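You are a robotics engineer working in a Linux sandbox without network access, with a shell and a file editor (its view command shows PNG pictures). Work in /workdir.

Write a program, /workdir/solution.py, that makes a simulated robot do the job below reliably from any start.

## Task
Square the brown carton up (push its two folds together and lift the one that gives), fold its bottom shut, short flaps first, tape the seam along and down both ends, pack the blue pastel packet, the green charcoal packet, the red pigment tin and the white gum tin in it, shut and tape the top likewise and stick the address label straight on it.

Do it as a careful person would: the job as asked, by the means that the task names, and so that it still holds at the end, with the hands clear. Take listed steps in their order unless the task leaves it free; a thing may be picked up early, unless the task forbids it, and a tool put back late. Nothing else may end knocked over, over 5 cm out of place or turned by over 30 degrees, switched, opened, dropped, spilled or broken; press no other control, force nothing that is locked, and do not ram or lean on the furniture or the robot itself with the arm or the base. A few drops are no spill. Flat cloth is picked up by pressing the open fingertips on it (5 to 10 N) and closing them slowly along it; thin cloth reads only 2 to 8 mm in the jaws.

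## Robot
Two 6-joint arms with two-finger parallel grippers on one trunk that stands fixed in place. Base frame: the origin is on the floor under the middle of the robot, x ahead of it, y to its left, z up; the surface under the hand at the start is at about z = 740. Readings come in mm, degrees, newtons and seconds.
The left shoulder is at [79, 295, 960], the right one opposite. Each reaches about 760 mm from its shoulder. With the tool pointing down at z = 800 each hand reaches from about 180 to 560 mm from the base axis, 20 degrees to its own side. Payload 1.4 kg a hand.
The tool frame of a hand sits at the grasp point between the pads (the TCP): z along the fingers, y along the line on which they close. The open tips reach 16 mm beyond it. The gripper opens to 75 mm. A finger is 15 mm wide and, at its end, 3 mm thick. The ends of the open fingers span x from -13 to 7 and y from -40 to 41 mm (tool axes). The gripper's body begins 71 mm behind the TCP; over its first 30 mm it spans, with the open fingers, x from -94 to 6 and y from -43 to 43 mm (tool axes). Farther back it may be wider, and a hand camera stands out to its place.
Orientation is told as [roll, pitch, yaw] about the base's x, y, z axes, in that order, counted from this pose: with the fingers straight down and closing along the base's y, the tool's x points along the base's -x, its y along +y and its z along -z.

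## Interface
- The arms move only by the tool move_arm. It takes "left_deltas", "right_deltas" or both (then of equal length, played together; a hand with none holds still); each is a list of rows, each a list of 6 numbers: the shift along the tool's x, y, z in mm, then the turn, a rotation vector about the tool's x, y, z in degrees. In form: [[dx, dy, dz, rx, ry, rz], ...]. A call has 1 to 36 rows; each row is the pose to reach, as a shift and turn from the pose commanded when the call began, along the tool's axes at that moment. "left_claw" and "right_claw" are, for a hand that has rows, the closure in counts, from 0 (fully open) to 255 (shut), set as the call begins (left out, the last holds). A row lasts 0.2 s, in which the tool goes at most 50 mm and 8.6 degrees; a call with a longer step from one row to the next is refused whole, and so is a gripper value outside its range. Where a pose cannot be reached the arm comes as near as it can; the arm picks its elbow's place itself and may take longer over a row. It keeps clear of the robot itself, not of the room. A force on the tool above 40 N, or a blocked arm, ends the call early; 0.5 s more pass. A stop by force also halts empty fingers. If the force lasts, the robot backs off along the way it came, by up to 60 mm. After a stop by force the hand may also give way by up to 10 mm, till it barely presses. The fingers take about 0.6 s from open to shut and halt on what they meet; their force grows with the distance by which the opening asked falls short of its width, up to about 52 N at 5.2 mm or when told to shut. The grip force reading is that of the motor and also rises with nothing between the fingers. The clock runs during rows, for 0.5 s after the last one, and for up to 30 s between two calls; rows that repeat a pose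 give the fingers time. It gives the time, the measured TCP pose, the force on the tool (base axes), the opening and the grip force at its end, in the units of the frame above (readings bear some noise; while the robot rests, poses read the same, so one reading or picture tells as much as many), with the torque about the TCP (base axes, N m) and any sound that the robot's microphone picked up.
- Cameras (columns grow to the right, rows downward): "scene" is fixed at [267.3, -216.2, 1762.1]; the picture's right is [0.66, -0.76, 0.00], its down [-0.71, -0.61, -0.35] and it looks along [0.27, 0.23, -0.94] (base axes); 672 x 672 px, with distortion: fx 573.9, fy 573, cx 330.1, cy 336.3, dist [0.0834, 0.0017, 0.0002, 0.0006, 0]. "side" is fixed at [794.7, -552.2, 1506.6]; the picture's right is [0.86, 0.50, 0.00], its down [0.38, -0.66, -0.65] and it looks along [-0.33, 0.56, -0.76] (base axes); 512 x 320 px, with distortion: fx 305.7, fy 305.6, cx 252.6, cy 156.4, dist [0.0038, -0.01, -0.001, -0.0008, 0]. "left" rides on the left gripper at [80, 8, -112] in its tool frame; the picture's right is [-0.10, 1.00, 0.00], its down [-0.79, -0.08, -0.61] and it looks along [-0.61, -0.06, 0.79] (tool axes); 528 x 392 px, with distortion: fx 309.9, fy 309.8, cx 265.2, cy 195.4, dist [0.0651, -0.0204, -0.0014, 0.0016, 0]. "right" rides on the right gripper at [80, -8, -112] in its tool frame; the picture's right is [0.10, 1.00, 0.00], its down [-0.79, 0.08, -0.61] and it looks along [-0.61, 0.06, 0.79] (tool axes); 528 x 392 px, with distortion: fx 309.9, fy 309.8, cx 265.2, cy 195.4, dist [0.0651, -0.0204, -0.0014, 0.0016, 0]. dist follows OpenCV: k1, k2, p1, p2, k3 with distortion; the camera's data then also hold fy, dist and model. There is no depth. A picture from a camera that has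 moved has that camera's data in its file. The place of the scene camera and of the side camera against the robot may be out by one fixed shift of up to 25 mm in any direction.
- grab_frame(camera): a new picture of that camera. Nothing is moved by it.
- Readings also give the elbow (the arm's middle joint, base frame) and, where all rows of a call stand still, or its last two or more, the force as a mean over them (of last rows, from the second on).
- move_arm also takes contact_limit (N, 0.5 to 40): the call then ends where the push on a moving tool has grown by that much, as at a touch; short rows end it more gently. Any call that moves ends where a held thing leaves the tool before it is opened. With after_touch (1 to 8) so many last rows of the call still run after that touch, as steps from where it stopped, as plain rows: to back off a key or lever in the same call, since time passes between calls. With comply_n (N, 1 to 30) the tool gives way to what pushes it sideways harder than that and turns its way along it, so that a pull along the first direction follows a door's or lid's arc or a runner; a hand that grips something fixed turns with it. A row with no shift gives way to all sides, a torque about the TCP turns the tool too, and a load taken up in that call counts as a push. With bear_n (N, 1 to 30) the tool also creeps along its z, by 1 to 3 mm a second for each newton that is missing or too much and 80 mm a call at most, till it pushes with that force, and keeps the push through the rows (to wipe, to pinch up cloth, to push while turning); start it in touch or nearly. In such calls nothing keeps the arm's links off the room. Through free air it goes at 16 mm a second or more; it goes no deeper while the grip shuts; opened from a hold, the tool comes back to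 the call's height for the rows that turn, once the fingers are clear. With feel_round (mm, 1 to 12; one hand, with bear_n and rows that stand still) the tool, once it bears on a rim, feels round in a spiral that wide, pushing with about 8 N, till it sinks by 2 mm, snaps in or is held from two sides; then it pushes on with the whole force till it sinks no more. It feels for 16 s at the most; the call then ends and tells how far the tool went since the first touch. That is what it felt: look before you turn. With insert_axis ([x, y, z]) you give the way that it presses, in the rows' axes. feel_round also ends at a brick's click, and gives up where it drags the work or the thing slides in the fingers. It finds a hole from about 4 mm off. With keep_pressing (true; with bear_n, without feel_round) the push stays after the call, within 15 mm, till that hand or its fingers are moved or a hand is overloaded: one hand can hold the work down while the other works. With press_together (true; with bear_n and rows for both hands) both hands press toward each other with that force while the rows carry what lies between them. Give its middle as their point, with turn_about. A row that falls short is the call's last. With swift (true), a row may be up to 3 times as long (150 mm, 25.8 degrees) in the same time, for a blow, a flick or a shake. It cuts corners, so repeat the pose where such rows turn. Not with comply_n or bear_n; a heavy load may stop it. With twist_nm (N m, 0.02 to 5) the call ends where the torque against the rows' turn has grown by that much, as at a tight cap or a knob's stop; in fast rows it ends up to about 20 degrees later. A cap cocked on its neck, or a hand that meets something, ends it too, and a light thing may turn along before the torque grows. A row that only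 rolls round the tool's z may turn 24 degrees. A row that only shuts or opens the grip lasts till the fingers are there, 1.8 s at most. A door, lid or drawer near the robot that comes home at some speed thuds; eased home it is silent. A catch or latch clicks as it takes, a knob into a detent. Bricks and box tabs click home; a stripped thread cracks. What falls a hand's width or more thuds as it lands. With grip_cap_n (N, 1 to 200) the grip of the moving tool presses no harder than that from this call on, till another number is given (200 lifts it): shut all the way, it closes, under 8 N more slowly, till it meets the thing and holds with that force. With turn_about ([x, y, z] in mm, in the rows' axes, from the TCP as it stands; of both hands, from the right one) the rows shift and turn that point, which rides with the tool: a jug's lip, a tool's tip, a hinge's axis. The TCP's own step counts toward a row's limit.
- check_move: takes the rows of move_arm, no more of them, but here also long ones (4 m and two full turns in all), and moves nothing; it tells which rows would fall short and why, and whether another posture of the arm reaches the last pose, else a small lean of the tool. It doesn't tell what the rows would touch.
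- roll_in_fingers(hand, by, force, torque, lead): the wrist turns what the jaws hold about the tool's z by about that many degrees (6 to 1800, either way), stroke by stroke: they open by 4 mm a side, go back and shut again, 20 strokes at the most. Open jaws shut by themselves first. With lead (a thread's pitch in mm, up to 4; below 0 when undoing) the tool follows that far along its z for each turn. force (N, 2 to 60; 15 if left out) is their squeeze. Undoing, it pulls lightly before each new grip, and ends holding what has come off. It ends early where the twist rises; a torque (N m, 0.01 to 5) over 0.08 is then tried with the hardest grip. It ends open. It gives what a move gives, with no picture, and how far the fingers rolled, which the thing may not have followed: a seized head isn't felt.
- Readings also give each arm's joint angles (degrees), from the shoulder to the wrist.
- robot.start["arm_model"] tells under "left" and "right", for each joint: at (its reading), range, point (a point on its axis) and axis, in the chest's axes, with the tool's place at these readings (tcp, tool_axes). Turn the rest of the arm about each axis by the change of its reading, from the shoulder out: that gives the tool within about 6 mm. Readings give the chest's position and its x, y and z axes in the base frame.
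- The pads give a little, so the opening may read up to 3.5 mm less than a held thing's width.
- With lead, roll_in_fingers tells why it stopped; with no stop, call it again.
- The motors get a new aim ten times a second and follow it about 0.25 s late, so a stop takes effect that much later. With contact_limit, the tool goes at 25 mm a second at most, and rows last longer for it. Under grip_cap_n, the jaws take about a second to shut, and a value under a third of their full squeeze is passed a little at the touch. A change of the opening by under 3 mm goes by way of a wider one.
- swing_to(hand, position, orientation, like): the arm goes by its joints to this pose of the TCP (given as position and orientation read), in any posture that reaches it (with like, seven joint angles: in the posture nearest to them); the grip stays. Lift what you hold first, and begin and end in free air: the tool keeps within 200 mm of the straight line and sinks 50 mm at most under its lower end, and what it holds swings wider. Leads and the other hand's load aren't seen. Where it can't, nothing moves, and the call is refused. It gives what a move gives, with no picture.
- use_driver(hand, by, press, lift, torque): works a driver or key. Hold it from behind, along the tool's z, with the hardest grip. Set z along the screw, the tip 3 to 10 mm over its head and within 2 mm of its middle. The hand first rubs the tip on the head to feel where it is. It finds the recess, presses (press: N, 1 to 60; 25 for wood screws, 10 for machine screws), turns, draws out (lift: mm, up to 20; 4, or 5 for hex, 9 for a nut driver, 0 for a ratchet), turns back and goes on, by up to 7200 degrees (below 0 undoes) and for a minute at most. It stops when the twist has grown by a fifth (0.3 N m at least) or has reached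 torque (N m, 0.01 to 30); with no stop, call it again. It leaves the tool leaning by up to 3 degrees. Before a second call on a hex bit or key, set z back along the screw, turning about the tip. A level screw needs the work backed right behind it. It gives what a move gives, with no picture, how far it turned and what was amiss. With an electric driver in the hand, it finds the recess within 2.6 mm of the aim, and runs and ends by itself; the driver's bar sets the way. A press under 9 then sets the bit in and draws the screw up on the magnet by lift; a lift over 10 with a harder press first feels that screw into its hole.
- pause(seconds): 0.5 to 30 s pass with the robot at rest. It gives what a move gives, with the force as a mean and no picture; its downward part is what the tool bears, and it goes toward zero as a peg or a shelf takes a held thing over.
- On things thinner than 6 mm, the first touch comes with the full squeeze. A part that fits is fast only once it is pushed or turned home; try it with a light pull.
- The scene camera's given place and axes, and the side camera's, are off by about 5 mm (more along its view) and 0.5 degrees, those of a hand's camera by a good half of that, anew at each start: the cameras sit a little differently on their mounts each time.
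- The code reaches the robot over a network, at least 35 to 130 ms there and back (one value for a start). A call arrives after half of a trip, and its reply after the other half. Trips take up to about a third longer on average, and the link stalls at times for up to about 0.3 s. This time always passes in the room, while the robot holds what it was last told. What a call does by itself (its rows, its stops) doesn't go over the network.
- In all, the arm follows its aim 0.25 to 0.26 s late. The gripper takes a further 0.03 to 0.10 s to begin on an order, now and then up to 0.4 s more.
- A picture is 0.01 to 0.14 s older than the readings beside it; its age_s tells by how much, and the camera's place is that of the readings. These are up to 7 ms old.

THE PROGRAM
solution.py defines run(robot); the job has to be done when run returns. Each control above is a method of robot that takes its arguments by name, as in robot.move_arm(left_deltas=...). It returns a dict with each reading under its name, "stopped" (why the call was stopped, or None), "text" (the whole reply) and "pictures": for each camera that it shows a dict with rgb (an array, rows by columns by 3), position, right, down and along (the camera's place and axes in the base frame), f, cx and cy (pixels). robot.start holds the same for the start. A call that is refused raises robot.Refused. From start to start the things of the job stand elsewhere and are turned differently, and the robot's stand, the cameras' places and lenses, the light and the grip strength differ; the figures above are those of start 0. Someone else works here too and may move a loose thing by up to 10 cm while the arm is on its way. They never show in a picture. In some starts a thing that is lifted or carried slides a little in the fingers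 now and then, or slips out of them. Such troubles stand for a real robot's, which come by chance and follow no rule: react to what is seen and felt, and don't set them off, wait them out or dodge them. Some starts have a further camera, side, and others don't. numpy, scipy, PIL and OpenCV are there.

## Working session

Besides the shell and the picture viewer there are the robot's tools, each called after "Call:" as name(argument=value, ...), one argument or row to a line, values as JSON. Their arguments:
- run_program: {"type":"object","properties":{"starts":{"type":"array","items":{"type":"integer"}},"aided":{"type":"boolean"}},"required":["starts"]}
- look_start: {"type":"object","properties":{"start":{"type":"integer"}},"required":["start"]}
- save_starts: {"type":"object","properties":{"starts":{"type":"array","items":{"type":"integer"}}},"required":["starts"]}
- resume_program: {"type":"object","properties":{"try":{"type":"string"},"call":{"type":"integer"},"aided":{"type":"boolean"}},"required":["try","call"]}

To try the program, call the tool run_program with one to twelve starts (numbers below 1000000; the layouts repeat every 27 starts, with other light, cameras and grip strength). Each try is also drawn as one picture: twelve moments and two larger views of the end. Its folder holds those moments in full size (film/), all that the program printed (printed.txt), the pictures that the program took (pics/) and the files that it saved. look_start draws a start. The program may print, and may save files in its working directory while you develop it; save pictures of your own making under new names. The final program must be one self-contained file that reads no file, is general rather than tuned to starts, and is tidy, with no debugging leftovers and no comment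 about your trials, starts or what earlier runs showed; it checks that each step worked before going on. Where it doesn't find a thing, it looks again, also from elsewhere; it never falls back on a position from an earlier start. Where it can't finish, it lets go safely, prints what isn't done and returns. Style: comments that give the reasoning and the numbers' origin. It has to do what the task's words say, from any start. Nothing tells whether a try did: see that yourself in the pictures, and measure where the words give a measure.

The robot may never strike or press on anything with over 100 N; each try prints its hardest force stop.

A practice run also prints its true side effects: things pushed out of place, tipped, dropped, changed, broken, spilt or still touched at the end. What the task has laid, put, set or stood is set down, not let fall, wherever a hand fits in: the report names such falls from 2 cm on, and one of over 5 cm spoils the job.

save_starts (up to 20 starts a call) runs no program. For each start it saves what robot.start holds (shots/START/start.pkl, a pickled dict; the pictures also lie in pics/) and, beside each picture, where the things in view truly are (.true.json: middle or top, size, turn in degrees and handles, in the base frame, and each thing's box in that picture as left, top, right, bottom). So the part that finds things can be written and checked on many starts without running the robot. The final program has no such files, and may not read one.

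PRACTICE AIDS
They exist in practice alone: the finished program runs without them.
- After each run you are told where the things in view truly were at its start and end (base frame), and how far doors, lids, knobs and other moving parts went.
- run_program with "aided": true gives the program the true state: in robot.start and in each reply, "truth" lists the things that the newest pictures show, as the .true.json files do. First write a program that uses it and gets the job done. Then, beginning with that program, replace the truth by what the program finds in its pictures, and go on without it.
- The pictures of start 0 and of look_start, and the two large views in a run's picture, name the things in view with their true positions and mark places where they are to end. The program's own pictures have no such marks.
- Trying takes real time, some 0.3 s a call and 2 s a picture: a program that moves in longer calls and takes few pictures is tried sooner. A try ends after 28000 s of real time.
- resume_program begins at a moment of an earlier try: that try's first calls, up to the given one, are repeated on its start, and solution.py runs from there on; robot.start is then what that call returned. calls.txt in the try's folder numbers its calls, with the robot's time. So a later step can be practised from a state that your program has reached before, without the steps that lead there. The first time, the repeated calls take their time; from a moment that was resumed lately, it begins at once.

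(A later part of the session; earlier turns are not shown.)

```bash
cd /workdir && wc -l src/* && cat src/87_taping.py
```

```text
    12 src/00_head.py
    96 src/10_geometry.py
   161 src/20_arm.py
    42 src/30_shapes.py
    73 src/35_things.py
   306 src/40_vision.py
    68 src/45_finding.py
   382 src/50_motion.py
    58 src/55_choosing.py
   201 src/60_scene.py
    66 src/65_places.py
   193 src/70_goods.py
   176 src/75_opening.py
   148 src/80_folding.py
   128 src/85_gun.py
   179 src/87_taping.py
    66 src/90_packing.py
   174 src/92_label.py
   134 src/95_run.py
  2663 total


# ---------------------------------------------------------------- taping

NOSE_DOWN = np.array([-Z, X, -Y]).T
# The roller's way round the carton: its place along the seam and over the carton's middle, the lean of the gun's
# handle toward the left end, and its push along the seam and up.  It has a radius of 12 mm and lays the tape where it
# presses with over 3 N.  The arm is too soft to follow an edge, so each push fades out toward a place just round it.
RollerKey = namedtuple("RollerKey", "along height lean push lift")
FIRST_HALF = [RollerKey(*key) for key in ((160, 10, -20, 0, 0), (141, 3, -20, 0, 0), (135.5, 2, -20, -5, 0),
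                                          (135.5, 42, -15, -5, 0), (115, 69, -10, 0, 0), (103, 66, -8, 0, -6.5),
                                          (-20, 66, 0, 0, -6.5))]
SECOND_HALF = [RollerKey(*key) for key in ((-60, 66, 22, 0, -6), (-92, 66, 46, 0, -5.5), (-141, 36, 50, 0, 0),
                                           (-135.5, 32, 50, 4.5, 0), (-135.5, 2, 50, 4.5, -1))]
# Tipped back up, the gun brings its blade on to the tape.
CUT, CLEAR = RollerKey(-135.5, 2, 28, 3, 0), RollerKey(-165, 10, 42, 0, 0)
# Where the left fingertips hold the flaps down: astride the seam, and then on the far flap alone.
ON_SEAM, HOLDING_PUSH, SIDE_PUSH = vec(-80, 0, HEIGHT / 2 + BOARD), 15, vec(-2.5, 0, -11)


def roller_goal(pose, key, grasp):
    """The right hand's goal for a key of the roller's way, with the carton at a pose."""
    place, axes = chained(pose, (vec(key.along, 0, key.height), about(1, -key.lean) @ NOSE_DOWN @ grasp[1]))
    return Goal(place, axes, pose[1] @ vec(key.push, 0, key.lift))


def seam_holds(pose):
    return [chained(pose, (ON_SEAM, about(1, -lean) @ DOWN)) for lean in (36, 30, 42, 24, 50)]


def choose_taping_spot(scene, lower):
    """Where the right hand can lead the gun along the whole seam while the left one holds the carton."""
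    x, y, yaw = grid(np.arange(370, 540, 10.0), np.arange(-170, 20, 15.0), np.arange(-50, -25, 4.0))
    spots, arms = on_table(x, y, yaw), scene.body.arms
    poses, others = standing(spots, 90, lower, (90, 90)).pose, scene.parts("carton", "gun", *GOODS)
    gunner, room = holding_gun(copy(arms["right"]), TAPING_GRASP), Room(others, Room.CLOSE_GUARD)
    rolling = np.min([ease(gunner, *roller_goal(poses, key, TAPING_GRASP)[:2], room, HANDLE)
                      for key in (*FIRST_HALF[::2], *SECOND_HALF[1::3], CUT, CLEAR)], 0)
    holding = np.max([ease(arms["left"], *hold, Room(others), 75) for hold in seam_holds(poses)], 0)
    outline = carried(spots, FOOTPRINT)
    spare = np.minimum(free_plan([corners_of(part) for part in others])(outline).min(-1) - 30,
                       outline[..., 0].min(-1) - scene.edges[0] + 30)
    # Near the middle, both hands also reach the long flaps and the end walls well.
    liking = -((x - 420) / 130) ** 2 - ((y + 70) / 80) ** 2 - ((yaw + 40) / 22) ** 2
    k = best_of(2 * rolling + holding + np.minimum(spare, 0) / 8 + liking, "tape the carton")
    return spots[0][k], spots[1][k]


def side_holds(scene, grasp):
    """Goals at which the shut left fingertips press on the far flap, clear of the gun's further way.

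    The best comes first; each further one leaves more room between the right hand and the left arm.
    """
    left, right, pose = *scene.body.arms.values(), scene.things["carton"].pose
    postures = np.array([right.joints(*roller_goal(pose, key, grasp)[:2])[0] for key in (FIRST_HALF[-1], *SECOND_HALF, CUT)])
    gunners, wrists = [right.balls(q) for q in postures], right.chain(postures)
    (axes, liking), alongs = cone(-Z, 76, 4000), np.arange(-90, 40, 30)
    places = carried(pose, vec(*[(along, 65, ON_SEAM[2]) for along in alongs]))
    # Held down near its middle, the carton is the least apt to turn.
    scores = np.array([ease(left, place, axes, scene.room(), touching=True) + liking / 2 - abs(along) / 150
                       for place, along in zip(places, alongs)])
    elbow_room = np.zeros(scores.shape)
    for place, score, room in zip(places, scores, elbow_room):
        able = np.isfinite(score)
        q, raised = (left.joints(place + up * Z, axes[able])[0] for up in (0, 25))
        down = left.balls(q, 0)
        gaps = np.min([ball_gap(left.balls(raised, 0), gunners[0]), *[ball_gap(down, gunner) for gunner in gunners]], 0)
        room[able] = cdist(left.chain(q).points[:, 2], wrists.place + wrists.axes @ vec(-44, 0, -81)).min(1)
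        # The robot keeps a hand some 170 mm from the other arm's elbow.
        score[able] += np.where(gaps > 8, np.minimum(gaps / 12, 3) + np.minimum(room[able] - 200, 0) / 20, -np.inf)
    while np.isfinite(scores).any():
        i, k = best_of(scores, "hold the carton beside the gun")
        yield Goal(places[i], axes[k], pose[1] @ SIDE_PUSH)
        scores[elbow_room < elbow_room[i, k] + 10] = -np.inf


def tape_seam(scene):
    """Run tape up the right end, along the seam and down the left end, and cut it."""
    body, arm = scene.body, scene.body.arms["right"]
    fetch_gun(scene)

    def roller(*keys):
        return [roller_goal(scene.things["carton"].pose, key, grasp) for key in keys]

    def roll(key, hold=None):
        """Go on to a key.  Gives the roller's place in the carton's axes."""
        goals = {"right": roller(key)[0]}
        if hold:
            # The left hand takes up much of the roller's push, which the table's friction alone would barely hold.
            goals["left"] = hold._replace(force=hold.force - goals["right"].force * vec(0.6, 0.6, 0.5))
        body.move(goals, step=8, rows=4)
        scene.check_hold("right")
        return carried(inverse(scene.things["carton"].pose), body.pose("right")[0])[0]

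    def check_on_seam(place):
        if abs(place[1]) > 18 or abs(place[2] - FIRST_HALF[-1].height) > 14:
            raise GiveUp("the roller is not on the seam")

    def let_go(hold):
        body.move({"left": [Goal(hold.place + 5 * Z), Goal(hold.place + 40 * Z)]}, rows=2)

    grasp = TAPING_GRASP
    body.travel({"right": roller(RollerKey(170, 105, -2, 0, 0))[0]}, scene.room())
    scene.check_hold("right")
    grasp = true_grasp(scene)
    scene.in_hand["right"] = scene.in_hand["right"]._replace(grasp=grasp)
    holding_gun(arm, grasp)
    carton = see_carton(scene, hands=("left", "left"))

    holds = seam_holds(carton.pose)
    hold = Goal(*holds[best_of([ease(body.arms["left"], place[None], axes[None], scene.room("carton"), 75)[0]
                                for place, axes in holds], "hold the seam")[0]], -HOLDING_PUSH * Z)
    body.travel({"left": Goal(hold.place + 80 * Z, hold.axes)}, scene.room(), {"left": 75})
    body.settle("left")
    scene.carton_doubts = [carton, folded(carton, LONG, 90)]
    body.move({"left": [Goal(hold.place + 42 * Z), Goal(hold.place + 20 * Z, None, -5 * Z), hold]}, rows=3)
    scene.things["carton"] = scene.carton_doubts[-1]

    body.move({"right": roller(RollerKey(175, 60, -15, 0, 0), FIRST_HALF[0])}, step=15)
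    body.settle("right")
    body.heard.clear()
    for key in FIRST_HALF[1:]:
        place = roll(key, hold)
        if key.push:
            # The roller feels where the end wall really is.
            slid = min(0, place[0] - key.along + 3) * scene.things["carton"].axes[:, 0]
            scene.things["carton"] = scene.things["carton"].changed(np.r_[slid, np.zeros(12)])
        if key.lift:
            check_on_seam(place)

    # While the roller keeps the flaps down, the left hand looks at the carton again and gets out of the gun's way.
    let_go(hold)
    carton = see_carton(scene, 8, 0, 0, ("left",))
    scene.carton_doubts = [carton]
    check_on_seam(carried(inverse(carton.pose), body.pose("right")[0])[0])
    body.grip("left", 0)
    for hold in side_holds(scene, grasp):
        body.travel({"left": Goal(hold.place + 25 * Z, hold.axes)}, scene.room())
        body.move({"left": [Goal(hold.place + 4 * Z), hold]}, rows=3)
        if body.allowed("right", roller(*SECOND_HALF, CUT, CLEAR)):
            break
        let_go(hold)
    else:
        hold = None
        scene.step_aside("left")
    for key in SECOND_HALF:
        roll(key)
    for lean in (CUT.lean, CUT.lean - 10, CUT.lean - 20):
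        if "snap" not in body.heard:
            roll(CUT._replace(lean=lean))
    roll(CLEAR)
    if hold:
        let_go(hold)
    put_gun_back(scene)


def tape_shows(scene, hand):
    """Whether tape lies along that hand's half of the seam and down its end: it is more orange than the board beside it."""
    carton, s, views = scene.things["carton"], SIDE[hand], []
    points = vec(*[(s * along, 0, HEIGHT / 2 + BOARD) for along in range(5, 116, 10)],
                 *[(s * (LENGTH / 2 + BOARD), 0, HEIGHT / 2 - down) for down in range(6, 27, 4)])
    on_top, (taped, bare) = np.arange(len(points)) < 12, np.zeros((2, len(points)), bool)
    # Aimed low and a little into the end wall, the camera has to come round to face it.
    aims = carried(carton.pose, points - np.outer(~on_top, vec(8 * s, 0, 30)))
    scene.step_aside(other(hand))
    for _ in range(5):
        views.append(view := scene.look(hand, aims[~taped], distances=(220, 360), unlike=views))
        found, camera = scene.eyes.fit(carton, [view], sliding(carton, 4, 2)), scene.eyes.camera(view)
        pixels, depth = view.project(camera, carried(found.pose, points[:, None] + np.outer(np.arange(-54, 55, 9), Y)))
        warm = np.where(view.shows(pixels, depth), tones(view.sample(view.image, pixels)[..., :3])[1], np.nan)
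        # The tape is 48 mm wide, so it covers the seam well with its middle up to 18 mm to either side.
        stands_out = np.array([warm[:, k - 1:k + 2].min(1) - (warm[:, k - 4] + warm[:, k + 4]) / 2 for k in range(4, 9)])
        facing = unit(carried(inverse(found.pose), camera[0])[0] - points[-1])[0] * s
        # Its redness stands out by about 0.5 in the light, and by much less on a wall in the shade.
        taped |= (stands_out > np.where(on_top, 0.2, 0.06)).any(0) & (on_top | (facing > 0.15))
        bare = (bare | on_top | np.isfinite(stands_out).all(0) & (facing > 0.3)) & ~taped
        if min(taped[on_top].mean(), taped[~on_top].mean()) > 0.8:
            break
    return bare[on_top].mean() < 0.2 and bare[~on_top].mean() < 0.6
```

```bash
cd /workdir && cat src/80_folding.py src/55_choosing.py
```

```text
# ---------------------------------------------------------------- moving and folding the standing carton

# How far from the middle of an end wall the fingertips may press: 13 mm are left to its edges.
TIP_FIELD = vec(WIDTH, HEIGHT) / 2 - 13
# How far from the walls they begin and end.
STAND_OFF = 22


def carrying_ways(scene, poses):
    """Places and orientations of the shut fingertips that go through the poses with the end walls, and their ease."""
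    thing, ways, scores = scene.things["carton"], {}, []
    rooms = [Room(scene.parts("carton") + thing.build(pose, thing.shape)) for pose in poses]
    # The carton can swing on the fingertips as on a spindle, and would topple on if it landed rolled too far.
    # So the hands roll only 72 % of the way, and they press where it hangs at that angle by its own weight.
    rolls = np.degrees(np.arccos(np.clip([pose[1][2] @ poses[0][1][2] for pose in poses], -1, 1)))
    frames = [pose[1] @ about(0, 0.28 * roll) for pose, roll in zip(poses, rolls)]
    volumes = [(part.shape.half.prod(), corners_of(part).mean(0)) for part in thing.parts()]
    centre = (np.average([middle for _, middle in volumes], 0, [volume for volume, _ in volumes]) - thing.place) @ thing.axes
    levels = (centre + np.outer(np.arange(50, -1, -2) * (rolls[-1] > 45), frames[-1][2]))[:, 1:]
    level = levels[np.argmax((np.abs(levels) < TIP_FIELD).all(1))]
    for hand in HANDS:
        own, score = cone(-SIDE[hand] * X, 70)
        places = [pose[0] + pose[1] @ vec(SIDE[hand] * (LENGTH / 2 + BOARD + 4), *level) for pose in poses]
        worst = np.zeros(len(own))
        for k, gap in [(0, STAND_OFF), (-1, STAND_OFF), *[(k, 0) for k in range(len(poses))]]:
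            able = np.isfinite(worst)
            worst[able] = np.minimum(worst[able], ease(scene.body.arms[hand], places[k] + SIDE[hand] * gap * frames[k][:, 0],
                                                       frames[k] @ own[able], rooms[k], touching=True))
        k = best_of(score + worst, f"press on the carton's {hand} end")
        ways[hand] = [(place, frame @ own[k]) for place, frame in zip(places, frames)]
        scores.append((score + worst)[k])
    return ways, min(scores)


def carry_carton(scene, poses, squeeze=6):
    """Take the carton through the poses, its end walls pressed between the hands."""
    body, thing = scene.body, scene.things["carton"]
    ways = carrying_ways(scene, poses)[0]

    def at(k, gap=0, push=0):
        inward = {hand: -SIDE[hand] * poses[k][1][:, 0] for hand in HANDS}
        return {hand: Goal(ways[hand][k][0] - gap * inward[hand], ways[hand][k][1], push * inward[hand]) for hand in HANDS}

    def follow(*stages, **options):
        body.move({hand: [stage[hand] for stage in stages] for hand in HANDS}, **options)

    body.travel(at(0, STAND_OFF), scene.room(), dict.fromkeys(HANDS, 0))
    scene.carton_doubts = [thing, Thing(thing.build, poses[-1], thing.shape)]
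    body.settle(*HANDS)
    follow(at(0, 6), at(0), at(0, 0, squeeze), rows=3)
    follow(*[at(k, 0, squeeze) for k in range(1, len(poses))], step=10, rows=3)
    scene.things["carton"] = scene.carton_doubts[-1]
    follow(at(-1), at(-1, 8), at(-1, STAND_OFF), rows=3)


def sliding_poses(thing, spot):
    axes = rz(heading(spot[1][:, 0]) - heading(thing.axes[:, 0])) @ thing.axes
    return list(zip(*poses_between(thing.pose, (vec(*spot[0][:2], thing.place[2]), axes), 4)))


def slide_to(scene, spot, within):
    """See that the standing carton is at the spot, to within so many mm at its ends."""
    for _ in range(3):
        poses = sliding_poses(scene.things["carton"], spot)
        if norm(carried(poses[0], FOOTPRINT) - carried(poses[-1], FOOTPRINT)).max() < within:
            return
        carry_carton(scene, poses)
        see_carton(scene, flaps=0)


def quarter_turn(thing, spot):
    """Poses in which the carton is lifted just clear of the table, rolled away from the robot, and set down at the spot."""
    corners = carried(inverse(thing.pose), outline_of(thing))
    # It is held still till it has stopped swinging, and then rolled down forward on its edge, which would jam if pushed.
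    rolls, clear = vec((0, 0), *[(roll, 20) for roll in range(0, 61, 15)], *[(70, 15)] * 4, (80, 8), (90, 0)).T
    axes = rz(rolls / 90 * wrap(heading(spot[1][:, 0]) - heading(thing.axes[:, 0]))) @ thing.axes @ about(0, -rolls)
    places = (thing.place + np.outer(ramp(rolls, 0, 70), spot[0] - thing.place)
              - np.outer(np.interp(rolls, [0, 70, 90], [0, 25, 0]), spot[1][:, 1]))
    return list(zip(np.c_[places[:, :2], TABLE + clear - (axes @ corners.T)[:, 2].min(1)], axes))


# How a pair of flaps is creased: which flap each hand takes, and at some of its angles the fingertips' distance
# from the hinge, the hand's lean, how far it may stray from that, and the push that such board needs.
# A crease springs back by over a third, so the short flaps go right in to the wall to lie level afterward.
Creasing = namedtuple("Creasing", "flaps angles radii leans spreads pushes")
SHORT = Creasing({"left": 3, "right": 1}, *vec((0, 64, 35, 45, 1.5), (25, 64, 35, 45, 2), (50, 64, 32, 45, 2.6),
                                               (75, 63, 28, 45, 3.1), (100, 61, 25, 40, 3.7), (125, 58, 20, 30, 4.2),
                                               (150, 58, 12, 22, 4.8), (162, 58, 8, 22, 5)).T)
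# On an upright flap the fingertips sink toward the hinge and lose their leverage, so they begin high on the long ones.
LONG = Creasing({"left": 2, "right": 0}, *vec((0, 71, 45, 70, 2), (15, 71, 45, 70, 4), (30, 70, 45, 70, 6.5),
                                              (45, 67, 45, 70, 7.5), (60, 64, 45, 70, 8), (75, 64, 45, 70, 8.5),
                                              (90, 64, 45, 70, 9)).T)


def folded(thing, creasing, angles):
    shape = thing.shape.copy()
    shape[TOP][list(creasing.flaps.values())] = angles
    return Thing(thing.build, thing.pose, shape)


def folding_ways(scene, creasing):
    """For each hand the places, orientations and pushing directions of its fingertips on its flap."""
    thing, ways = scene.things["carton"], {}
    for hand, k in creasing.flaps.items():
        frames = [folded(thing, creasing, angle).parts()[3 * k + 2].pose for angle in creasing.angles]
        inward = thing.parts()[3 * k].pose[1][:, 1]
        places = [frame[0] + frame[1] @ vec(0, -7, radius) for frame, radius in zip(frames, creasing.radii)]
        # The fingers may lie along the flap that they bend, so it is reckoned a little further on.
        rooms = [Room([*scene.parts("carton"), *folded(thing, creasing, angle + 6).parts(), fence(thing.place, inward)])
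                 for angle in creasing.angles]
        cones = [cone(cs(lean)[1] * inward - cs(lean)[0] * Z, spread) for lean, spread in zip(creasing.leans, creasing.spreads)]
        ways[hand] = list(zip(places, steer(scene.body.arms[hand], places, rooms, cones), [frame[1][:, 1] for frame in frames]))
    return ways


def crease(scene, creasing):
    """Bend two opposite flaps at once, so that the two pushes cancel, and hold them till the creases have set."""
    body, thing, ways = scene.body, scene.things["carton"], folding_ways(scene, creasing)
    angles, pushes = creasing.angles, creasing.pushes

    def at(hand, k, push=0, gap=0):
        place, axes, inward = ways[hand][k]
        return Goal(place - gap * inward, axes, push * inward)

    # A flap may lean outward, or be bent part of the way already.
    folds = {hand: thing.shape[TOP][k] for hand, k in creasing.flaps.items()}
    firsts = {hand: max(0, np.searchsorted(angles, fold) - 1) for hand, fold in folds.items()}
    body.travel({hand: at(hand, k, gap=20 + 1.2 * max(0, -folds[hand])) for hand, k in firsts.items()},
                scene.room(), dict.fromkeys(HANDS, 0))
    body.settle(*HANDS)
    rest, last = 0.62 * angles[-1], len(angles) - 1
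    scene.carton_doubts = [folded(thing, creasing, pair) for pair in product(np.arange(rest, 0, -47), repeat=2)]
    body.move({hand: at(hand, k, gap=5) for hand, k in firsts.items()}, rows=3)
    extra, first = 0, min(firsts.values())
    for stage in range(first + 1, last + 2):
        # A flap that is further on than the other is pressed at once, to keep the carton from sliding.
        ks = {hand: min(max(stage, k + 2 * (k > first)), last) for hand, k in firsts.items()}
        body.move({hand: at(hand, k, pushes[k] + extra) for hand, k in ks.items()}, rows=4)
        # The stiffness of the board is not known beforehand: what the hands lag behind is made up for.
        lags = [(ways[hand][k][0] - body.pose(hand)[0]) @ ways[hand][k][2] for hand, k in ks.items()]
        extra += np.clip(0.15 * np.mean(lags), -2, 2)
    body.wait(5)
    back = [k for k in range(last)[::-1] if angles[k] > rest - 30]
    body.move({hand: [*[at(hand, k, 0.4 * pushes[k] * (angles[k] > rest + 10), 4) for k in back], at(hand, back[-1], gap=25)]
               for hand in HANDS}, rows=3)
    scene.things["carton"] = scene.carton_doubts[0]


# ---------------------------------------------------------------- choosing postures

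def cone(direction, spread, count=9000):
    """Orientations whose fingers point within so many degrees of a direction, and a liking that is -1 at the rim."""
    share, round_it, roll = np.random.default_rng(0).random((3, count))
    return axes_from(direction, vec(1, 2, 3)) @ rz(360 * round_it) @ about(0, spread * share ** 0.5) @ rz(360 * roll), -share


def grid(*values):
    return [a.ravel() for a in np.meshgrid(*values, indexing="ij")]


def ease(arm, places, axes, room, opening=0, touching=False):
    """How well the arm takes poses: 0 at best, down to -2 near its limits or the room, and -inf beyond them."""
    q, margin = arm.joints(places, axes)
    able = margin > 1
    centres, radii = arm.balls(q[able], opening)
    # The hand is placed by its tip, so more clearance is wanted the farther a part is from that.
    wanted = np.minimum(1 + 0.06 * norm(centres - arm.pose(q[able])[0][:, None]), 12)
    spare = (room.gaps(centres, radii) / wanted)[:, touching * TIP_BALLS:].min(-1) - 1
    score = np.full(margin.shape, -np.inf)
    score[able] = np.where(spare > 0, np.minimum(margin[able] / 10, 1) + np.minimum(spare, 1) - 2, -np.inf)
    return score


def best_of(scores, what):
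    if not np.isfinite(scores).any():
        raise GiveUp(f"no posture was found to {what}")
    return np.unravel_index(np.argmax(scores), np.shape(scores))


def steer(arm, places, rooms, cones):
    """Orientations, as steady as may be, in which the shut fingertips alone touch each of the places in turn."""
    layers = []
    for place, room, (choices, liking) in zip(places, rooms, cones):
        score = ease(arm, place, choices, room, touching=True) + liking
        best_of(score, f"bring the {arm.hand} fingertips to {place.round()}")
        kept = np.argsort(-score)[:min(900, np.isfinite(score).sum())]
        # A turn of 10 degrees between two places, of the tool or of the wrist's joints, weighs as much as 0.3 of ease.
        marks = np.c_[2 * choices[kept].reshape(-1, 9), arm.joints(place, choices[kept])[0][:, 3:] / 45]
        total, source = score[kept], None
        if layers:
            before = layers[-1]
            steps = before[2][:, None] - cdist(before[1], marks, "sqeuclidean")
            total, source = total + steps.max(0), steps.argmax(0)
        layers.append((choices[kept], marks, total, source))
    k, way = np.argmax(layers[-1][2]), []
    for kept, _, _, source in layers[::-1]:
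        way.insert(0, kept[k])
        k = None if source is None else source[k]
    return way


def fence(place, away):
    """A wall through the place that keeps a hand from going the given (level) way, where the other hand works."""
    return Part(block(0, 200, -150, 150, -500, 600), (place, rz(heading(away))), None)
```

```bash
cd /workdir && cat src/20_arm.py src/50_motion.py
```

```text
# ---------------------------------------------------------------- the arms

HANDS = ("left", "right")
SIDE = {"left": -1, "right": 1}
# The six joints that move (the third reading is a dummy), their ranges, and the link lengths
# from robot.start["arm_model"].  The ranges of the first two are cut to keep the elbow off the trunk,
# and that of the third to keep it from snapping through the straight.
JOINTS = [0, 1, 3, 4, 5, 6]
RANGE = np.array([[-75, 110], [-38, 118], [20, 175], [-88, 88], [2, 178], [-118, 118]], float)
UPPER_ARM, FOREARM, FOREARM_CRANK, WRIST = 264.0, 252.25, 13.76, 74.0
FLANGE = vec(44, 0, 166.3)
DOWN = np.diag([-1.0, 1.0, -1.0])

Chain = namedtuple("Chain", "place axes points hinges")


def shoulder(hand):
    return vec(60, -300 * SIDE[hand], 960)


def nominal_chain(hand, q):
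    """Tool pose, joint places and joint axes as the robot reckons them, for any array of postures."""
    s = SIDE[hand]
    q1, q2, q3, q4, q5, q6 = np.moveaxis(q, -1, 0)
    swing = rz(s * q1)
    out, across, up = np.moveaxis(swing, -1, 0)

    def link(length, angle):
        c, sn = cs(np.asarray(angle)[..., None])
        return length * (sn * out + c * up)

    p1 = shoulder(hand) + 0 * out
    p2 = p1 + 20 * out
    p3 = p2 + link(UPPER_ARM, q2)
    p4 = p3 + link(FOREARM, q2 + q3 - FOREARM_CRANK)
    p5 = p4 + link(WRIST, q2 + q3 + q4)
    wrist = swing @ about(1, q2 + q3 + q4)
    R = wrist @ about(0, s * (q5 - 90)) @ rz(s * q6)
    return Chain(p5 + R @ FLANGE, R, np.stack([p1, p2, p3, p4, p5, p5], -2),
                 np.stack([s * up, across, across, across, s * wrist[..., 0], s * R[..., 2]], -2))


def nominal_joints(hand, place, R):
    """Joint angles for a tool pose, and by how many mm the arm could stretch further."""
    s = SIDE[hand]
    w = place - R @ FLANGE - shoulder(hand)
    swing = np.degrees(np.arctan2(w[..., 1], w[..., 0]))
    Q = rz(-swing) @ R
    pitch = wrap(np.degrees(np.arctan2(Q[..., 0, 2], Q[..., 2, 2])) - 120) + 120
    r = np.hypot(w[..., 0], w[..., 1]) - 20 - WRIST * cs(pitch)[1]
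    z = w[..., 2] - WRIST * cs(pitch)[0]
    span = np.hypot(r, z)
    bend = np.arccos(np.clip((span ** 2 - UPPER_ARM ** 2 - FOREARM ** 2) / (2 * UPPER_ARM * FOREARM), -1, 1))
    q2 = np.degrees(np.arctan2(r, z) - np.arctan2(FOREARM * np.sin(bend), UPPER_ARM + FOREARM * np.cos(bend)))
    q3 = np.degrees(bend) + FOREARM_CRANK
    q5 = 90 + s * np.degrees(np.arcsin(np.clip(-Q[..., 1, 2], -1, 1)))
    q6 = s * np.degrees(np.arctan2(Q[..., 1, 0], Q[..., 1, 1]))
    return np.stack([s * swing, q2, q3, pitch - q2 - q3, q5, q6], -1), UPPER_ARM + FOREARM - span


def torques(chain, point, force):
    """Joint torques in N m from a force at a point."""
    return (np.cross(chain.hinges, point[..., None, :] - chain.points) * np.asarray(force)[..., None, :]).sum(-1) / 1000


def gravity_torques(chain, load):
    """Torques from the arm's own weight (rough link weights in N) and from a load (weight, place in the tool)."""
    P = chain.points
    total = torques(chain, chain.place + chain.axes @ vec(-35, 0, -100), -7 * Z)
    total += torques(chain, chain.place + chain.axes @ load[1], -load[0] * Z)
    for k, weight in ((4, 4.6), (3, 8.5), (2, 12.0)):
        total += torques(chain, (P[..., k - 1, :] + P[..., k, :]) / 2, -weight * Z) * (np.arange(6) < k)
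    return total


NO_LOAD, NOTHING = (0.0, ORIGIN), np.zeros((0, 4))
# Where the hand cameras are said to sit, in the tool's axes.
MOUNT = {"left": (vec(80, 7.8, -111.5), from_rotvec(vec(-28.47, -31.35, 91.73))),
         "right": (vec(80, -7.8, -111.5), from_rotvec(vec(-30.55, -27.72, 81.14)))}
# The true hand lies off the read one.  The errors that explain this, to about 1 mm and 0.2 degrees:
# six joint offsets, shift and tilt of the arm's foot, shift and tilt of the camera, and the
# bending of joints 2 to 5 in degrees per N m.  Their usual values and spreads:
ERRORS = vec(0, 0, 0, 0, 0, 0, 0, 0, -3, 0, -0.8, 0, 0, 0, 0, 0, 0, 0, 0.06, 0.1, 0.2, 0.5)
ERROR_SPREAD = vec(1, 1, 1.2, 2.7, 2.7, 2.7, 11, 4, 4, 0.4, 0.5, 0.2, 1.8, 1.8, 1.8, 0.35, 0.35, 0.35,
                   0.05, 0.12, 0.3, 0.4)


def hand_balls(opening):
    """Balls (x, y, z, radius in the tool's axes) that cover the gripper and its camera, fingertips first."""
    # For each distance from the tip: the radius, and the places along the finger's breadth.
    rows = ((4, 3, (-3, 4)), (14, 4, (-15, -6, 3)), (28, 5, (-29, -13, 2)), (43, 8, (-42, -21, -1)),
            (59, 11, (-68, -36, -4)))
    fingers = [(x, s * (opening / 2 + r - 1), 16 - t, r) for t, r, xs in rows for x in xs for s in (-1, 1)]
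    plate = [(x, y, -81, 20) for x in (-74, -44, -14) for y in (-23, 23)]
    corners = [(x, y, z, 7) for x in (-87, -1) for y in (-36, 36) for z in (-67, -94)]
    motor = [(-44, 0, z, 33) for z in (-125, -165)]
    camera = [(15, 0, -122, 12), (45, 0, -122, 12), (82, 0, -120, 25)]
    return vec(*fingers, *plate, *corners, *motor, *camera)


TIP_BALLS = 10
TIP = vec(0, 0, 16)


class Arm:
    """One arm: its true geometry as far as it is known, and what it holds."""

    def __init__(self, hand):
        self.hand = hand
        self.errors = ERRORS.copy()
        self.opening = 75.0
        self.empty()

    def empty(self):
        self.point = TIP            # the point in the tool's axes that goals refer to
        self.load = NO_LOAD
        self.held = NOTHING         # balls that cover what it holds

    def bending(self, q, errors, load):
        torque = gravity_torques(nominal_chain(self.hand, q), load)
        give = np.concatenate([0 * errors[..., :1], errors[..., 18:], 0 * errors[..., :1]], -1)
        # The last joints also have a little play, taken up on the side to which gravity pulls.
        return errors[..., :6] + give * torque + vec(0, 0, 0, 0.05, 0.1, 0.2) * np.tanh(torque / 0.05)

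    def chain(self, q, errors=None, load=None):
        """The true arm at the read joint angles q."""
        errors = self.errors if errors is None else errors
        c = nominal_chain(self.hand, q + self.bending(q, errors, load or self.load))
        tilt, foot = from_rotvec(errors[..., 9:12]), shoulder(self.hand)
        shift = foot + errors[..., 6:9] - tilt @ foot
        return Chain(apply(tilt, c.place) + shift, tilt @ c.axes,
                     c.points @ transposed(tilt) + shift[..., None, :], c.hinges @ transposed(tilt))

    def pose(self, q):
        c = self.chain(q)
        return c.place + c.axes @ self.point, c.axes

    def camera(self, q, errors=None, load=None):
        errors = self.errors if errors is None else errors
        return stepped(chained(self.chain(q, errors, load), MOUNT[self.hand]), errors[..., 12:18])

    def joints(self, place, R):
        """Read joint angles that truly give the pose, and their margin to the arm's limits in degrees."""
        back, foot = from_rotvec(self.errors[9:12]).T, shoulder(self.hand)
        place = (place - R @ self.point - foot - self.errors[6:9]) @ back.T + foot
        q, stretch = nominal_joints(self.hand, place, back @ R + 0 * place[..., None])
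        q = q - self.bending(q - self.errors[:6], self.errors, self.load)
        return q, np.minimum(np.minimum(q - RANGE[:, 0], RANGE[:, 1] - q).min(-1), stretch / 2)

    def balls(self, q, opening=None):
        """Centres and radii of balls that cover the hand, what it holds and the arm."""
        c = self.chain(q)
        own = np.vstack([hand_balls(self.opening if opening is None else opening), self.held])
        P = c.points
        # The root of the upper arm is left out: it sits on the bench and can reach nothing else.
        links = [P[..., k, :] + t * (P[..., k + 1, :] - P[..., k, :])
                 for k, ts in ((1, (0.6, 0.8, 1)), (2, np.arange(1, 7) / 6), (3, (1,))) for t in ts]
        centres = np.concatenate([c.place[..., None, :] + own[:, :3] @ transposed(c.axes), np.stack(links, -2)], -2)
        return centres, np.r_[own[:, 3], np.full(len(links), 42.0)]


# ---------------------------------------------------------------- moving

class GiveUp(Exception):
    """A step could not be done."""


def fixed(shape):
    return Part(shape, (ORIGIN, np.eye(3)), None)


class Room:
    """What the arms must keep clear of, as boxes."""

    # The robot's own bench, which carries the arms, and the space over it that the robot guards:
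    # with room to spare, and as closely as check_move shows it.
    BENCH = fixed(block(-200, 170, -390, 390, 0, 919))
    WIDE_GUARD = [fixed(block(-200, 110, -120, 120, 0, 1050))]
    CLOSE_GUARD = [fixed(block(-200, 10, -150, 150, 0, 1150)), fixed(block(5, 115, 245, 355, 0, 1030))]

    def __init__(self, parts, guard=WIDE_GUARD):
        parts = [self.BENCH, *guard, *parts]
        self.axes = np.hstack([part.pose[1] for part in parts]).astype(np.float32)
        self.middles = np.hstack([part.pose[0] @ part.pose[1] + part.shape.middle for part in parts]).astype(np.float32)
        self.halves = np.hstack([part.shape.half for part in parts]).astype(np.float32)

    def gaps(self, centres, radii):
        """Distance of each ball from the nearest box or the table."""
        over = np.abs(centres.astype(np.float32) @ self.axes - self.middles) - self.halves
        x, y, z = (np.maximum(over[..., k::3], 0) for k in range(3))
        return np.minimum(np.sqrt((x * x + y * y + z * z).min(-1)), centres[..., 2] - TABLE) - radii


def ball_gap(a, b):
    """Least distance between two sets of balls."""
    squares = (a[0] ** 2).sum(-1)[..., :, None] + (b[0] ** 2).sum(-1)[..., None, :] - 2 * a[0] @ transposed(b[0])
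    return (np.sqrt(np.maximum(squares, 0)) - a[1][:, None] - b[1]).min((-1, -2))


def other(hand):
    return HANDS[hand == "left"]


# About how many mm the hand's farthest point goes for a degree of each joint.
SWEEP = vec(8, 8, 7, 4.5, 3.5, 2)
# The joints' stiffness in N m per degree, their friction in degrees (a fixed part and a part per N m),
# and how far they sink for each N m of gravity; all from comparing commands with readings.
STIFFNESS = np.radians(vec(80, 80, 80, 10, 10, 10))
FRICTION, FRICTION_RISE = vec(0.33, 0.16, 0.56, 0.8, 0.85, 0.85), vec(0.13, 0.18, 0.13, 1, 1, 1)
SINKING = vec(0, 0.035, 0.05, 0.1, 0.65, 0.3)
# A row may go 50 mm and 8.6 degrees.
ROW_SHIFT, ROW_TURN, MOST_ROWS = 46, 8.1, 36

Goal = namedtuple("Goal", "place axes force", defaults=(None, ORIGIN))


def between(a, b, n):
    return a + np.outer(np.arange(1, n + 1) / n, b - a)


def find_way(start, end, gap, margin):
    """Postures from start to end, joined by straight lines on which gap(postures) stays over the margin.

    Near an end that is itself closer than that, no more is asked than to draw away.
    """
    ends = np.array([start, end])
    at_ends = gap(ends) - 1.5

    def distance(a, b):
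        return norm((a - b) * SWEEP)

    def free_part(a, b):
        way = between(a, b, int(distance(a, b) / 18) + 1)
        need = np.minimum(margin, (at_ends + 0.12 * distance(way[:, None], ends)).min(1))
        return way[:np.r_[gap(way) < need, True].argmax()], len(way)

    def free(a, b):
        way, n = free_part(a, b)
        return len(way) == n

    if free(start, end):
        return [end]
    rng = np.random.default_rng(0)
    trees = [[start], [end]]
    parents = [[-1], [-1]]

    def grow(k, target):
        i = int(np.argmin(distance(np.array(trees[k]), target)))
        way, n = free_part(trees[k][i], target)
        for q in way[::-4][::-1]:
            trees[k].append(q)
            parents[k].append(i)
            i = len(trees[k]) - 1
        return i, len(way) == n

    def branch(k, i):
        return [] if i < 0 else branch(k, parents[k][i]) + [trees[k][i]]

    for count in range(600):
        k = count % 2
        target = trees[k][rng.integers(len(trees[k]))] + rng.normal(0, 18, 6) - vec(0, 8, 0, 0, 0, 0)
        i = grow(k, target.clip(RANGE[:, 0] + 2, RANGE[:, 1] - 2))[0]
        j, met = grow(1 - k, trees[k][i])
        if met:
            way = (branch(k, i) + branch(1 - k, j)[-2::-1])[::1 - 2 * k]
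            break
    else:
        return None
    for sweep in range(3):
        if sweep:
            way = [start, *np.vstack([between(a, b, 5) for a, b in zip(way, way[1:])])]
        short, i = [way[0]], 0
        while i < len(way) - 1:
            i = next((j for j in range(len(way) - 1, i + 1, -1) if free(way[i], way[j])), i + 1)
            short.append(way[i])
        way = short
    return way[1:]


class Drive:
    """What one arm has been told, and the allowance for its soft, sticking joints."""

    def __init__(self, arm, q):
        self.arm = arm
        self.aim = q                    # the joint readings that are wanted
        self.sent = q                   # the joint angles that are commanded
        self.force = ORIGIN             # the wanted push on the work
        self.sense = np.zeros(6)        # the way in which each joint moved last
        self.trim = np.zeros(6)
        self.sure = True                # whether the robot is known to count from the same command
        # Learnt for each joint: the error of FRICTION as a share of it, and a fixed offset.
        self.learnt = np.zeros((6, 2))
        self.doubt = np.tile(np.diag([0.2, 0.3]) ** 2, (6, 1, 1))

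    def allowances(self, q, force):
        """The lead that holds posture and force, and the further lead that overcomes friction."""
        c = nominal_chain(self.arm.hand, q)
        bare, loaded = gravity_torques(c, NO_LOAD), gravity_torques(c, self.arm.load)
        push = torques(c, c.place + c.axes @ self.arm.point, force)
        lead = (push + bare - loaded) / STIFFNESS - SINKING * bare + self.learnt[:, 1] + self.trim
        return lead, (FRICTION + FRICTION_RISE * np.abs(loaded - push)) * (1 + self.learnt[:, 0])

    def commands(self, qs, forces):
        lead, friction = self.allowances(qs, forces)
        senses = []
        for step in np.diff(np.vstack([self.aim, qs]), axis=0):
            self.sense = np.where(np.abs(step) > 0.02, np.sign(step), self.sense)
            senses.append(self.sense)
        self.aim, self.force = qs[-1], forces[-1]
        return (qs + lead + friction * senses).clip(RANGE[:, 0] + 0.3, RANGE[:, 1] - 0.3)

    def learn(self, q, moved):
        """One Kalman step for each joint that has come to rest after a clear move through free air."""
        row = np.c_[self.sense * self.allowances(q, ORIGIN)[1], np.ones(6)] * moved[:, None]
        self.doubt = self.doubt + np.diag([0.02, 0.04]) ** 2
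        gain = apply(self.doubt, row)
        gain /= ((gain * row).sum(1) + 0.25 ** 2)[:, None]
        self.learnt += gain * (self.aim - q).clip(-3, 3)[:, None]
        self.doubt = self.doubt - gain[:, :, None] * (row[:, None, :] @ self.doubt)

    def felt(self, q):
        """The push on the work, from how far the joints lag behind their commands."""
        c = nominal_chain(self.arm.hand, q)
        lead, friction = self.allowances(q, ORIGIN)
        J = np.cross(c.hinges, c.place + c.axes @ self.arm.point - c.points) / 1000 / STIFFNESS[:, None]
        return np.linalg.lstsq(J / friction[:, None], (self.sent - q - lead) / friction, rcond=None)[0]


class Body:
    """The two arms, moved by goals for their true tool poses."""

    def __init__(self, robot):
        self.robot, self.reply = robot, robot.start
        self.arms = {hand: Arm(hand) for hand in HANDS}
        self.drives = {hand: Drive(self.arms[hand], self.q(hand)) for hand in HANDS}
        self.heard = []

    def q(self, hand):
        return np.array(self.reply[hand + "_joint angles"], float)[JOINTS]

    def pose(self, hand):
        return self.arms[hand].pose(self.q(hand))

    def aim(self, hand):
        return Goal(*self.arms[hand].pose(self.drives[hand].aim), self.drives[hand].force)

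    def felt(self, hand):
        return self.drives[hand].felt(self.q(hand))

    def opening(self, hand):
        return self.reply[hand + "_opening"]

    def note(self, reply):
        self.reply = reply
        self.heard += re.findall(r"rip|snap|thud", str(reply.get("heard", "")))

    def wait(self, seconds):
        self.note(self.robot.pause(seconds=seconds))

    def send(self, commands, openings=None, **options):
        """Play rows of commanded joint angles.  False if the robot ended the move early."""
        ways = {hand: np.vstack([self.drives[hand].sent, qs]) for hand, qs in commands.items()}
        splits = 1
        for hand, way in ways.items():
            c = nominal_chain(hand, way)
            steps = pose_step((c.place[:-1], c.axes[:-1]), (c.place[1:], c.axes[1:]))
            splits = np.maximum(splits, np.ceil(np.maximum(norm(steps[:, :3]) / ROW_SHIFT, norm(steps[:, 3:]) / ROW_TURN)))
        ways = {hand: np.vstack([between(a, b, int(n)) for a, b, n in zip(way, way[1:], splits)])
                for hand, way in ways.items()}
        for hand, opening in (openings or {}).items():
            self.arms[hand].opening = max(opening, 0)
            options[hand + "_claw"] = int(round(255 * (1 - np.clip(opening, 0, 75) / 75)))
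        for first in range(0, int(splits.sum()), MOST_ROWS):
            for hand, way in ways.items():
                rows, drive = way[first:first + MOST_ROWS], self.drives[hand]
                options[hand + "_deltas"] = pose_step(nominal_chain(hand, drive.sent), nominal_chain(hand, rows)).tolist()
                drive.sent = rows[-1]
            self.note(self.robot.move_arm(**options))
            if self.reply["stopped"] or any("out of reach" in key for key in self.reply):
                # From here on the robot counts from about where the hands are.
                for hand, drive in self.drives.items():
                    drive.sure = False
                    if hand in ways or self.reply["stopped"]:
                        drive.aim = drive.sent = self.q(hand)
                        drive.force, drive.trim = ORIGIN, np.zeros(6)
                return False
        return True

    def agree(self, hand):
        """Rows count from the last command, which a stop leaves in doubt.  A swing is given outright and ends that."""
        drive = self.drives[hand]
        place, axes = nominal_chain(hand, drive.sent)[:2]
        angles = Rotation.from_matrix(axes @ DOWN).as_euler("xyz", degrees=True)
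        with suppress(self.robot.Refused):
            self.note(self.robot.swing_to(hand=hand, position=place.tolist(), orientation=angles.tolist(),
                                          like=np.insert(drive.sent, 2, 0).tolist()))
            drive.sure = not self.reply["stopped"]

    def allowed(self, hand, goals):
        """Whether the robot would take a hand through the goals, with the other arm standing as it does."""
        drive = copy(self.drives[hand])
        places, axes, forces = map(np.array, zip(*goals))
        commands = drive.commands(self.arms[hand].joints(places, axes)[0], forces)
        rows = pose_step(nominal_chain(hand, drive.sent), nominal_chain(hand, commands))
        return "other arm" not in self.robot.check_move(**{hand + "_deltas": rows.tolist()})["text"]

    def play(self, ways, openings=None, **options):
        """Follow, for each hand, rows of (wanted joint readings, wanted push); the shorter way waits at its end."""
        n = max(len(qs) for qs, _ in ways.values())
        padded = {hand: [np.pad(rows, ((0, n - len(rows)), (0, 0)), "edge") for rows in way] for hand, way in ways.items()}
        return self.send({hand: self.drives[hand].commands(*way) for hand, way in padded.items()}, openings, **options)

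    def move(self, goals, openings=None, step=25, rows=1, rest=0, **options):
        """Straight lines through each hand's goals, all hands keeping in step.

        A line takes at least so many rows, none longer than step; rest adds rows that stand still.
        """
        goals = {hand: [way] if isinstance(way, Goal) else list(way) for hand, way in goals.items()}
        last = {hand: self.aim(hand) for hand in goals}
        lines = {hand: [] for hand in goals}
        for stage in zip(*goals.values()):
            stage = {hand: goal._replace(axes=last[hand].axes) if goal.axes is None else goal
                     for hand, goal in zip(goals, stage)}
            steps = {hand: pose_step(last[hand], goal) for hand, goal in stage.items()}
            n = int(np.ceil(max(rows, *(max(norm(s[:3]) / step, norm(s[3:]) / 7) for s in steps.values()))))
            for hand, goal in stage.items():
                lines[hand].append((*stepped(last[hand], between(np.zeros(6), steps[hand], n)),
                                    between(last[hand].force, goal.force, n)))
            last = stage
        ways = {}
        for hand, line in lines.items():
            places, axes, forces = (np.concatenate(column + (column[-1][-1:],) * rest) for column in zip(*line))
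            qs, margins = self.arms[hand].joints(places, axes)
            if margins.min() < -8:
                raise GiveUp(f"the {hand} hand cannot reach {places[margins.argmin()].round()}")
            ways[hand] = qs.clip(RANGE[:, 0], RANGE[:, 1]), forces
        if not self.play(ways, openings, **options) and self.reply["stopped"]:
            raise GiveUp("a move was stopped: " + self.reply["stopped"])

    def grip(self, hand, opening, rows=3, **options):
        return self.send({hand: [self.drives[hand].sent] * rows}, {hand: opening}, **options)

    def settle(self, *hands, within=1.5):
        """Take out what is left between aim and reading, in free air."""
        for _ in range(3):
            commands = {}
            for hand in hands:
                drive = self.drives[hand]
                miss = drive.aim - self.q(hand)
                if norm(self.aim(hand).place - self.pose(hand)[0]) > within or np.abs(miss).max() > 1:
                    far = np.abs(miss) * SWEEP > 0.8
                    drive.trim = drive.trim + far * miss * np.where(np.sign(miss) == drive.sense, 0.9, 0.3)
                    drive.sense = np.where(far, np.sign(miss), drive.sense)
                    commands[hand] = drive.commands(np.tile(drive.aim, (2, 1)), np.tile(drive.force, (2, 1)))
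            if not commands:
                return
            self.send(commands)

    def gap_function(self, hand, room, beside):
        """How near postures of one arm come to the room and to the other arm at the posture beside."""
        others = self.arms[other(hand)].balls(beside)

        def gap(qs):
            balls = self.arms[hand].balls(qs)
            return np.minimum(room.gaps(*balls).min(-1), ball_gap(balls, others) - 8)
        return gap

    def paced(self, hand, way):
        """Rows along a chain of postures, slower at its corners so that they are not cut."""
        rows = []
        for a, b in zip([self.drives[hand].aim, *way], way):
            fine = nominal_chain(hand, np.vstack([a, between(a, b, 8)]))
            steps = pose_step((fine.place[:-1], fine.axes[:-1]), (fine.place[1:], fine.axes[1:]))
            n = int(8 * max(norm(steps[:, :3]).max() / 43, norm(steps[:, 3:]).max() / 7.6)) + 1
            rows.append(a + np.outer(np.r_[np.arange(0.5, n), n] / n, b - a))
        return np.vstack(rows)

    def travel(self, targets, room, openings=None, margin=20):
        """Take the hands through free air to postures or goals, together where that is safe."""
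        targets = {hand: self.arms[hand].joints(*target[:2])[0] if isinstance(target, Goal) else target
                   for hand, target in targets.items()}
        targets = {hand: q.clip(RANGE[:, 0] + 0.5, RANGE[:, 1] - 0.5) for hand, q in targets.items()
                   if hand in (openings or {}) or np.abs(q - self.drives[hand].aim).max() > 0.1}
        for hand in targets:
            if not self.drives[hand].sure:
                self.agree(hand)
        if not targets:
            return
        for hand, opening in (openings or {}).items():
            if opening < self.arms[hand].opening - 30:
                self.grip(hand, opening, rows=1)
            self.arms[hand].opening = max(opening, self.arms[hand].opening)
        for order in (list(targets), list(targets)[::-1])[:len(targets)]:
            now, ways = {hand: self.drives[hand].aim for hand in HANDS}, {}
            for hand in order:
                gap = self.gap_function(hand, room, now[other(hand)])
                way = gap(targets[hand]) > -4 and find_way(now[hand], targets[hand], gap, margin)
                if not way:
                    break
                ways[hand], now[hand] = self.paced(hand, way), targets[hand]
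            else:
                break
        else:
            raise GiveUp("no free way for the " + " and ".join(targets) + " hand")
        if len(ways) == 2:
            # The second hand sets off as early as it can without meeting the first.
            first, second = order
            for delay in (*range(0, len(ways[first]), 3), len(ways[first])):
                late = np.vstack([np.tile(self.drives[second].aim, (delay, 1)), ways[second]])
                n = max(len(late), len(ways[first]))
                both = [self.arms[hand].balls(np.pad(qs, ((0, n - len(qs)), (0, 0)), "edge"))
                        for hand, qs in ((first, ways[first]), (second, late))]
                gaps = ball_gap(*both)
                if gaps.min() > min(40, gaps[0] - 3, gaps[-1] - 3):
                    break
            ways[second] = late
        for hand in ways:
            self.drives[hand].trim = np.zeros(6)
        if self.play({hand: (qs, np.zeros((len(qs), 3))) for hand, qs in ways.items()}, openings):
            for hand, qs in ways.items():
                self.drives[hand].learn(self.q(hand), np.abs(qs[-1] - qs[max(0, len(qs) - 6)]) > 1.5)
        elif self.reply["stopped"]:
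            # An arm that strains to lift a load the last bit of the way is taken to be blocked.
            if max(np.abs(self.q(hand) - q).max() for hand, q in targets.items()) > 5:
                raise GiveUp("a move through free air was stopped")
        elif margin > 25:
            raise GiveUp("the robot refuses the way")
        else:
            self.travel(targets, room, openings, margin + 20)

    def carry_low(self, hand, goal, room):
        """Take what the hand holds to above the goal, no higher than needed, so that a slip would do no harm."""
        here, gap = self.aim(hand), self.gap_function(hand, room, self.drives[other(hand)].aim)
        for rise in (16, 35, 60, 100):
            level = max(goal.place[2] + rise, here.place[2])
            start, end = (Goal(vec(*pose.place[:2], level), pose.axes) for pose in (here, goal))
            q, margin = self.arms[hand].joints(*poses_between(start, end, 30))
            if margin.min() > 0 and gap(q).min() > min(8, gap(q[[0, -1]]).min() - 1):
                return self.move({hand: [start, end]}, step=25)
        self.move({hand: Goal(here.place + 40 * Z)})
        self.travel({hand: Goal(goal.place + 55 * Z, goal.axes)}, room)
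```

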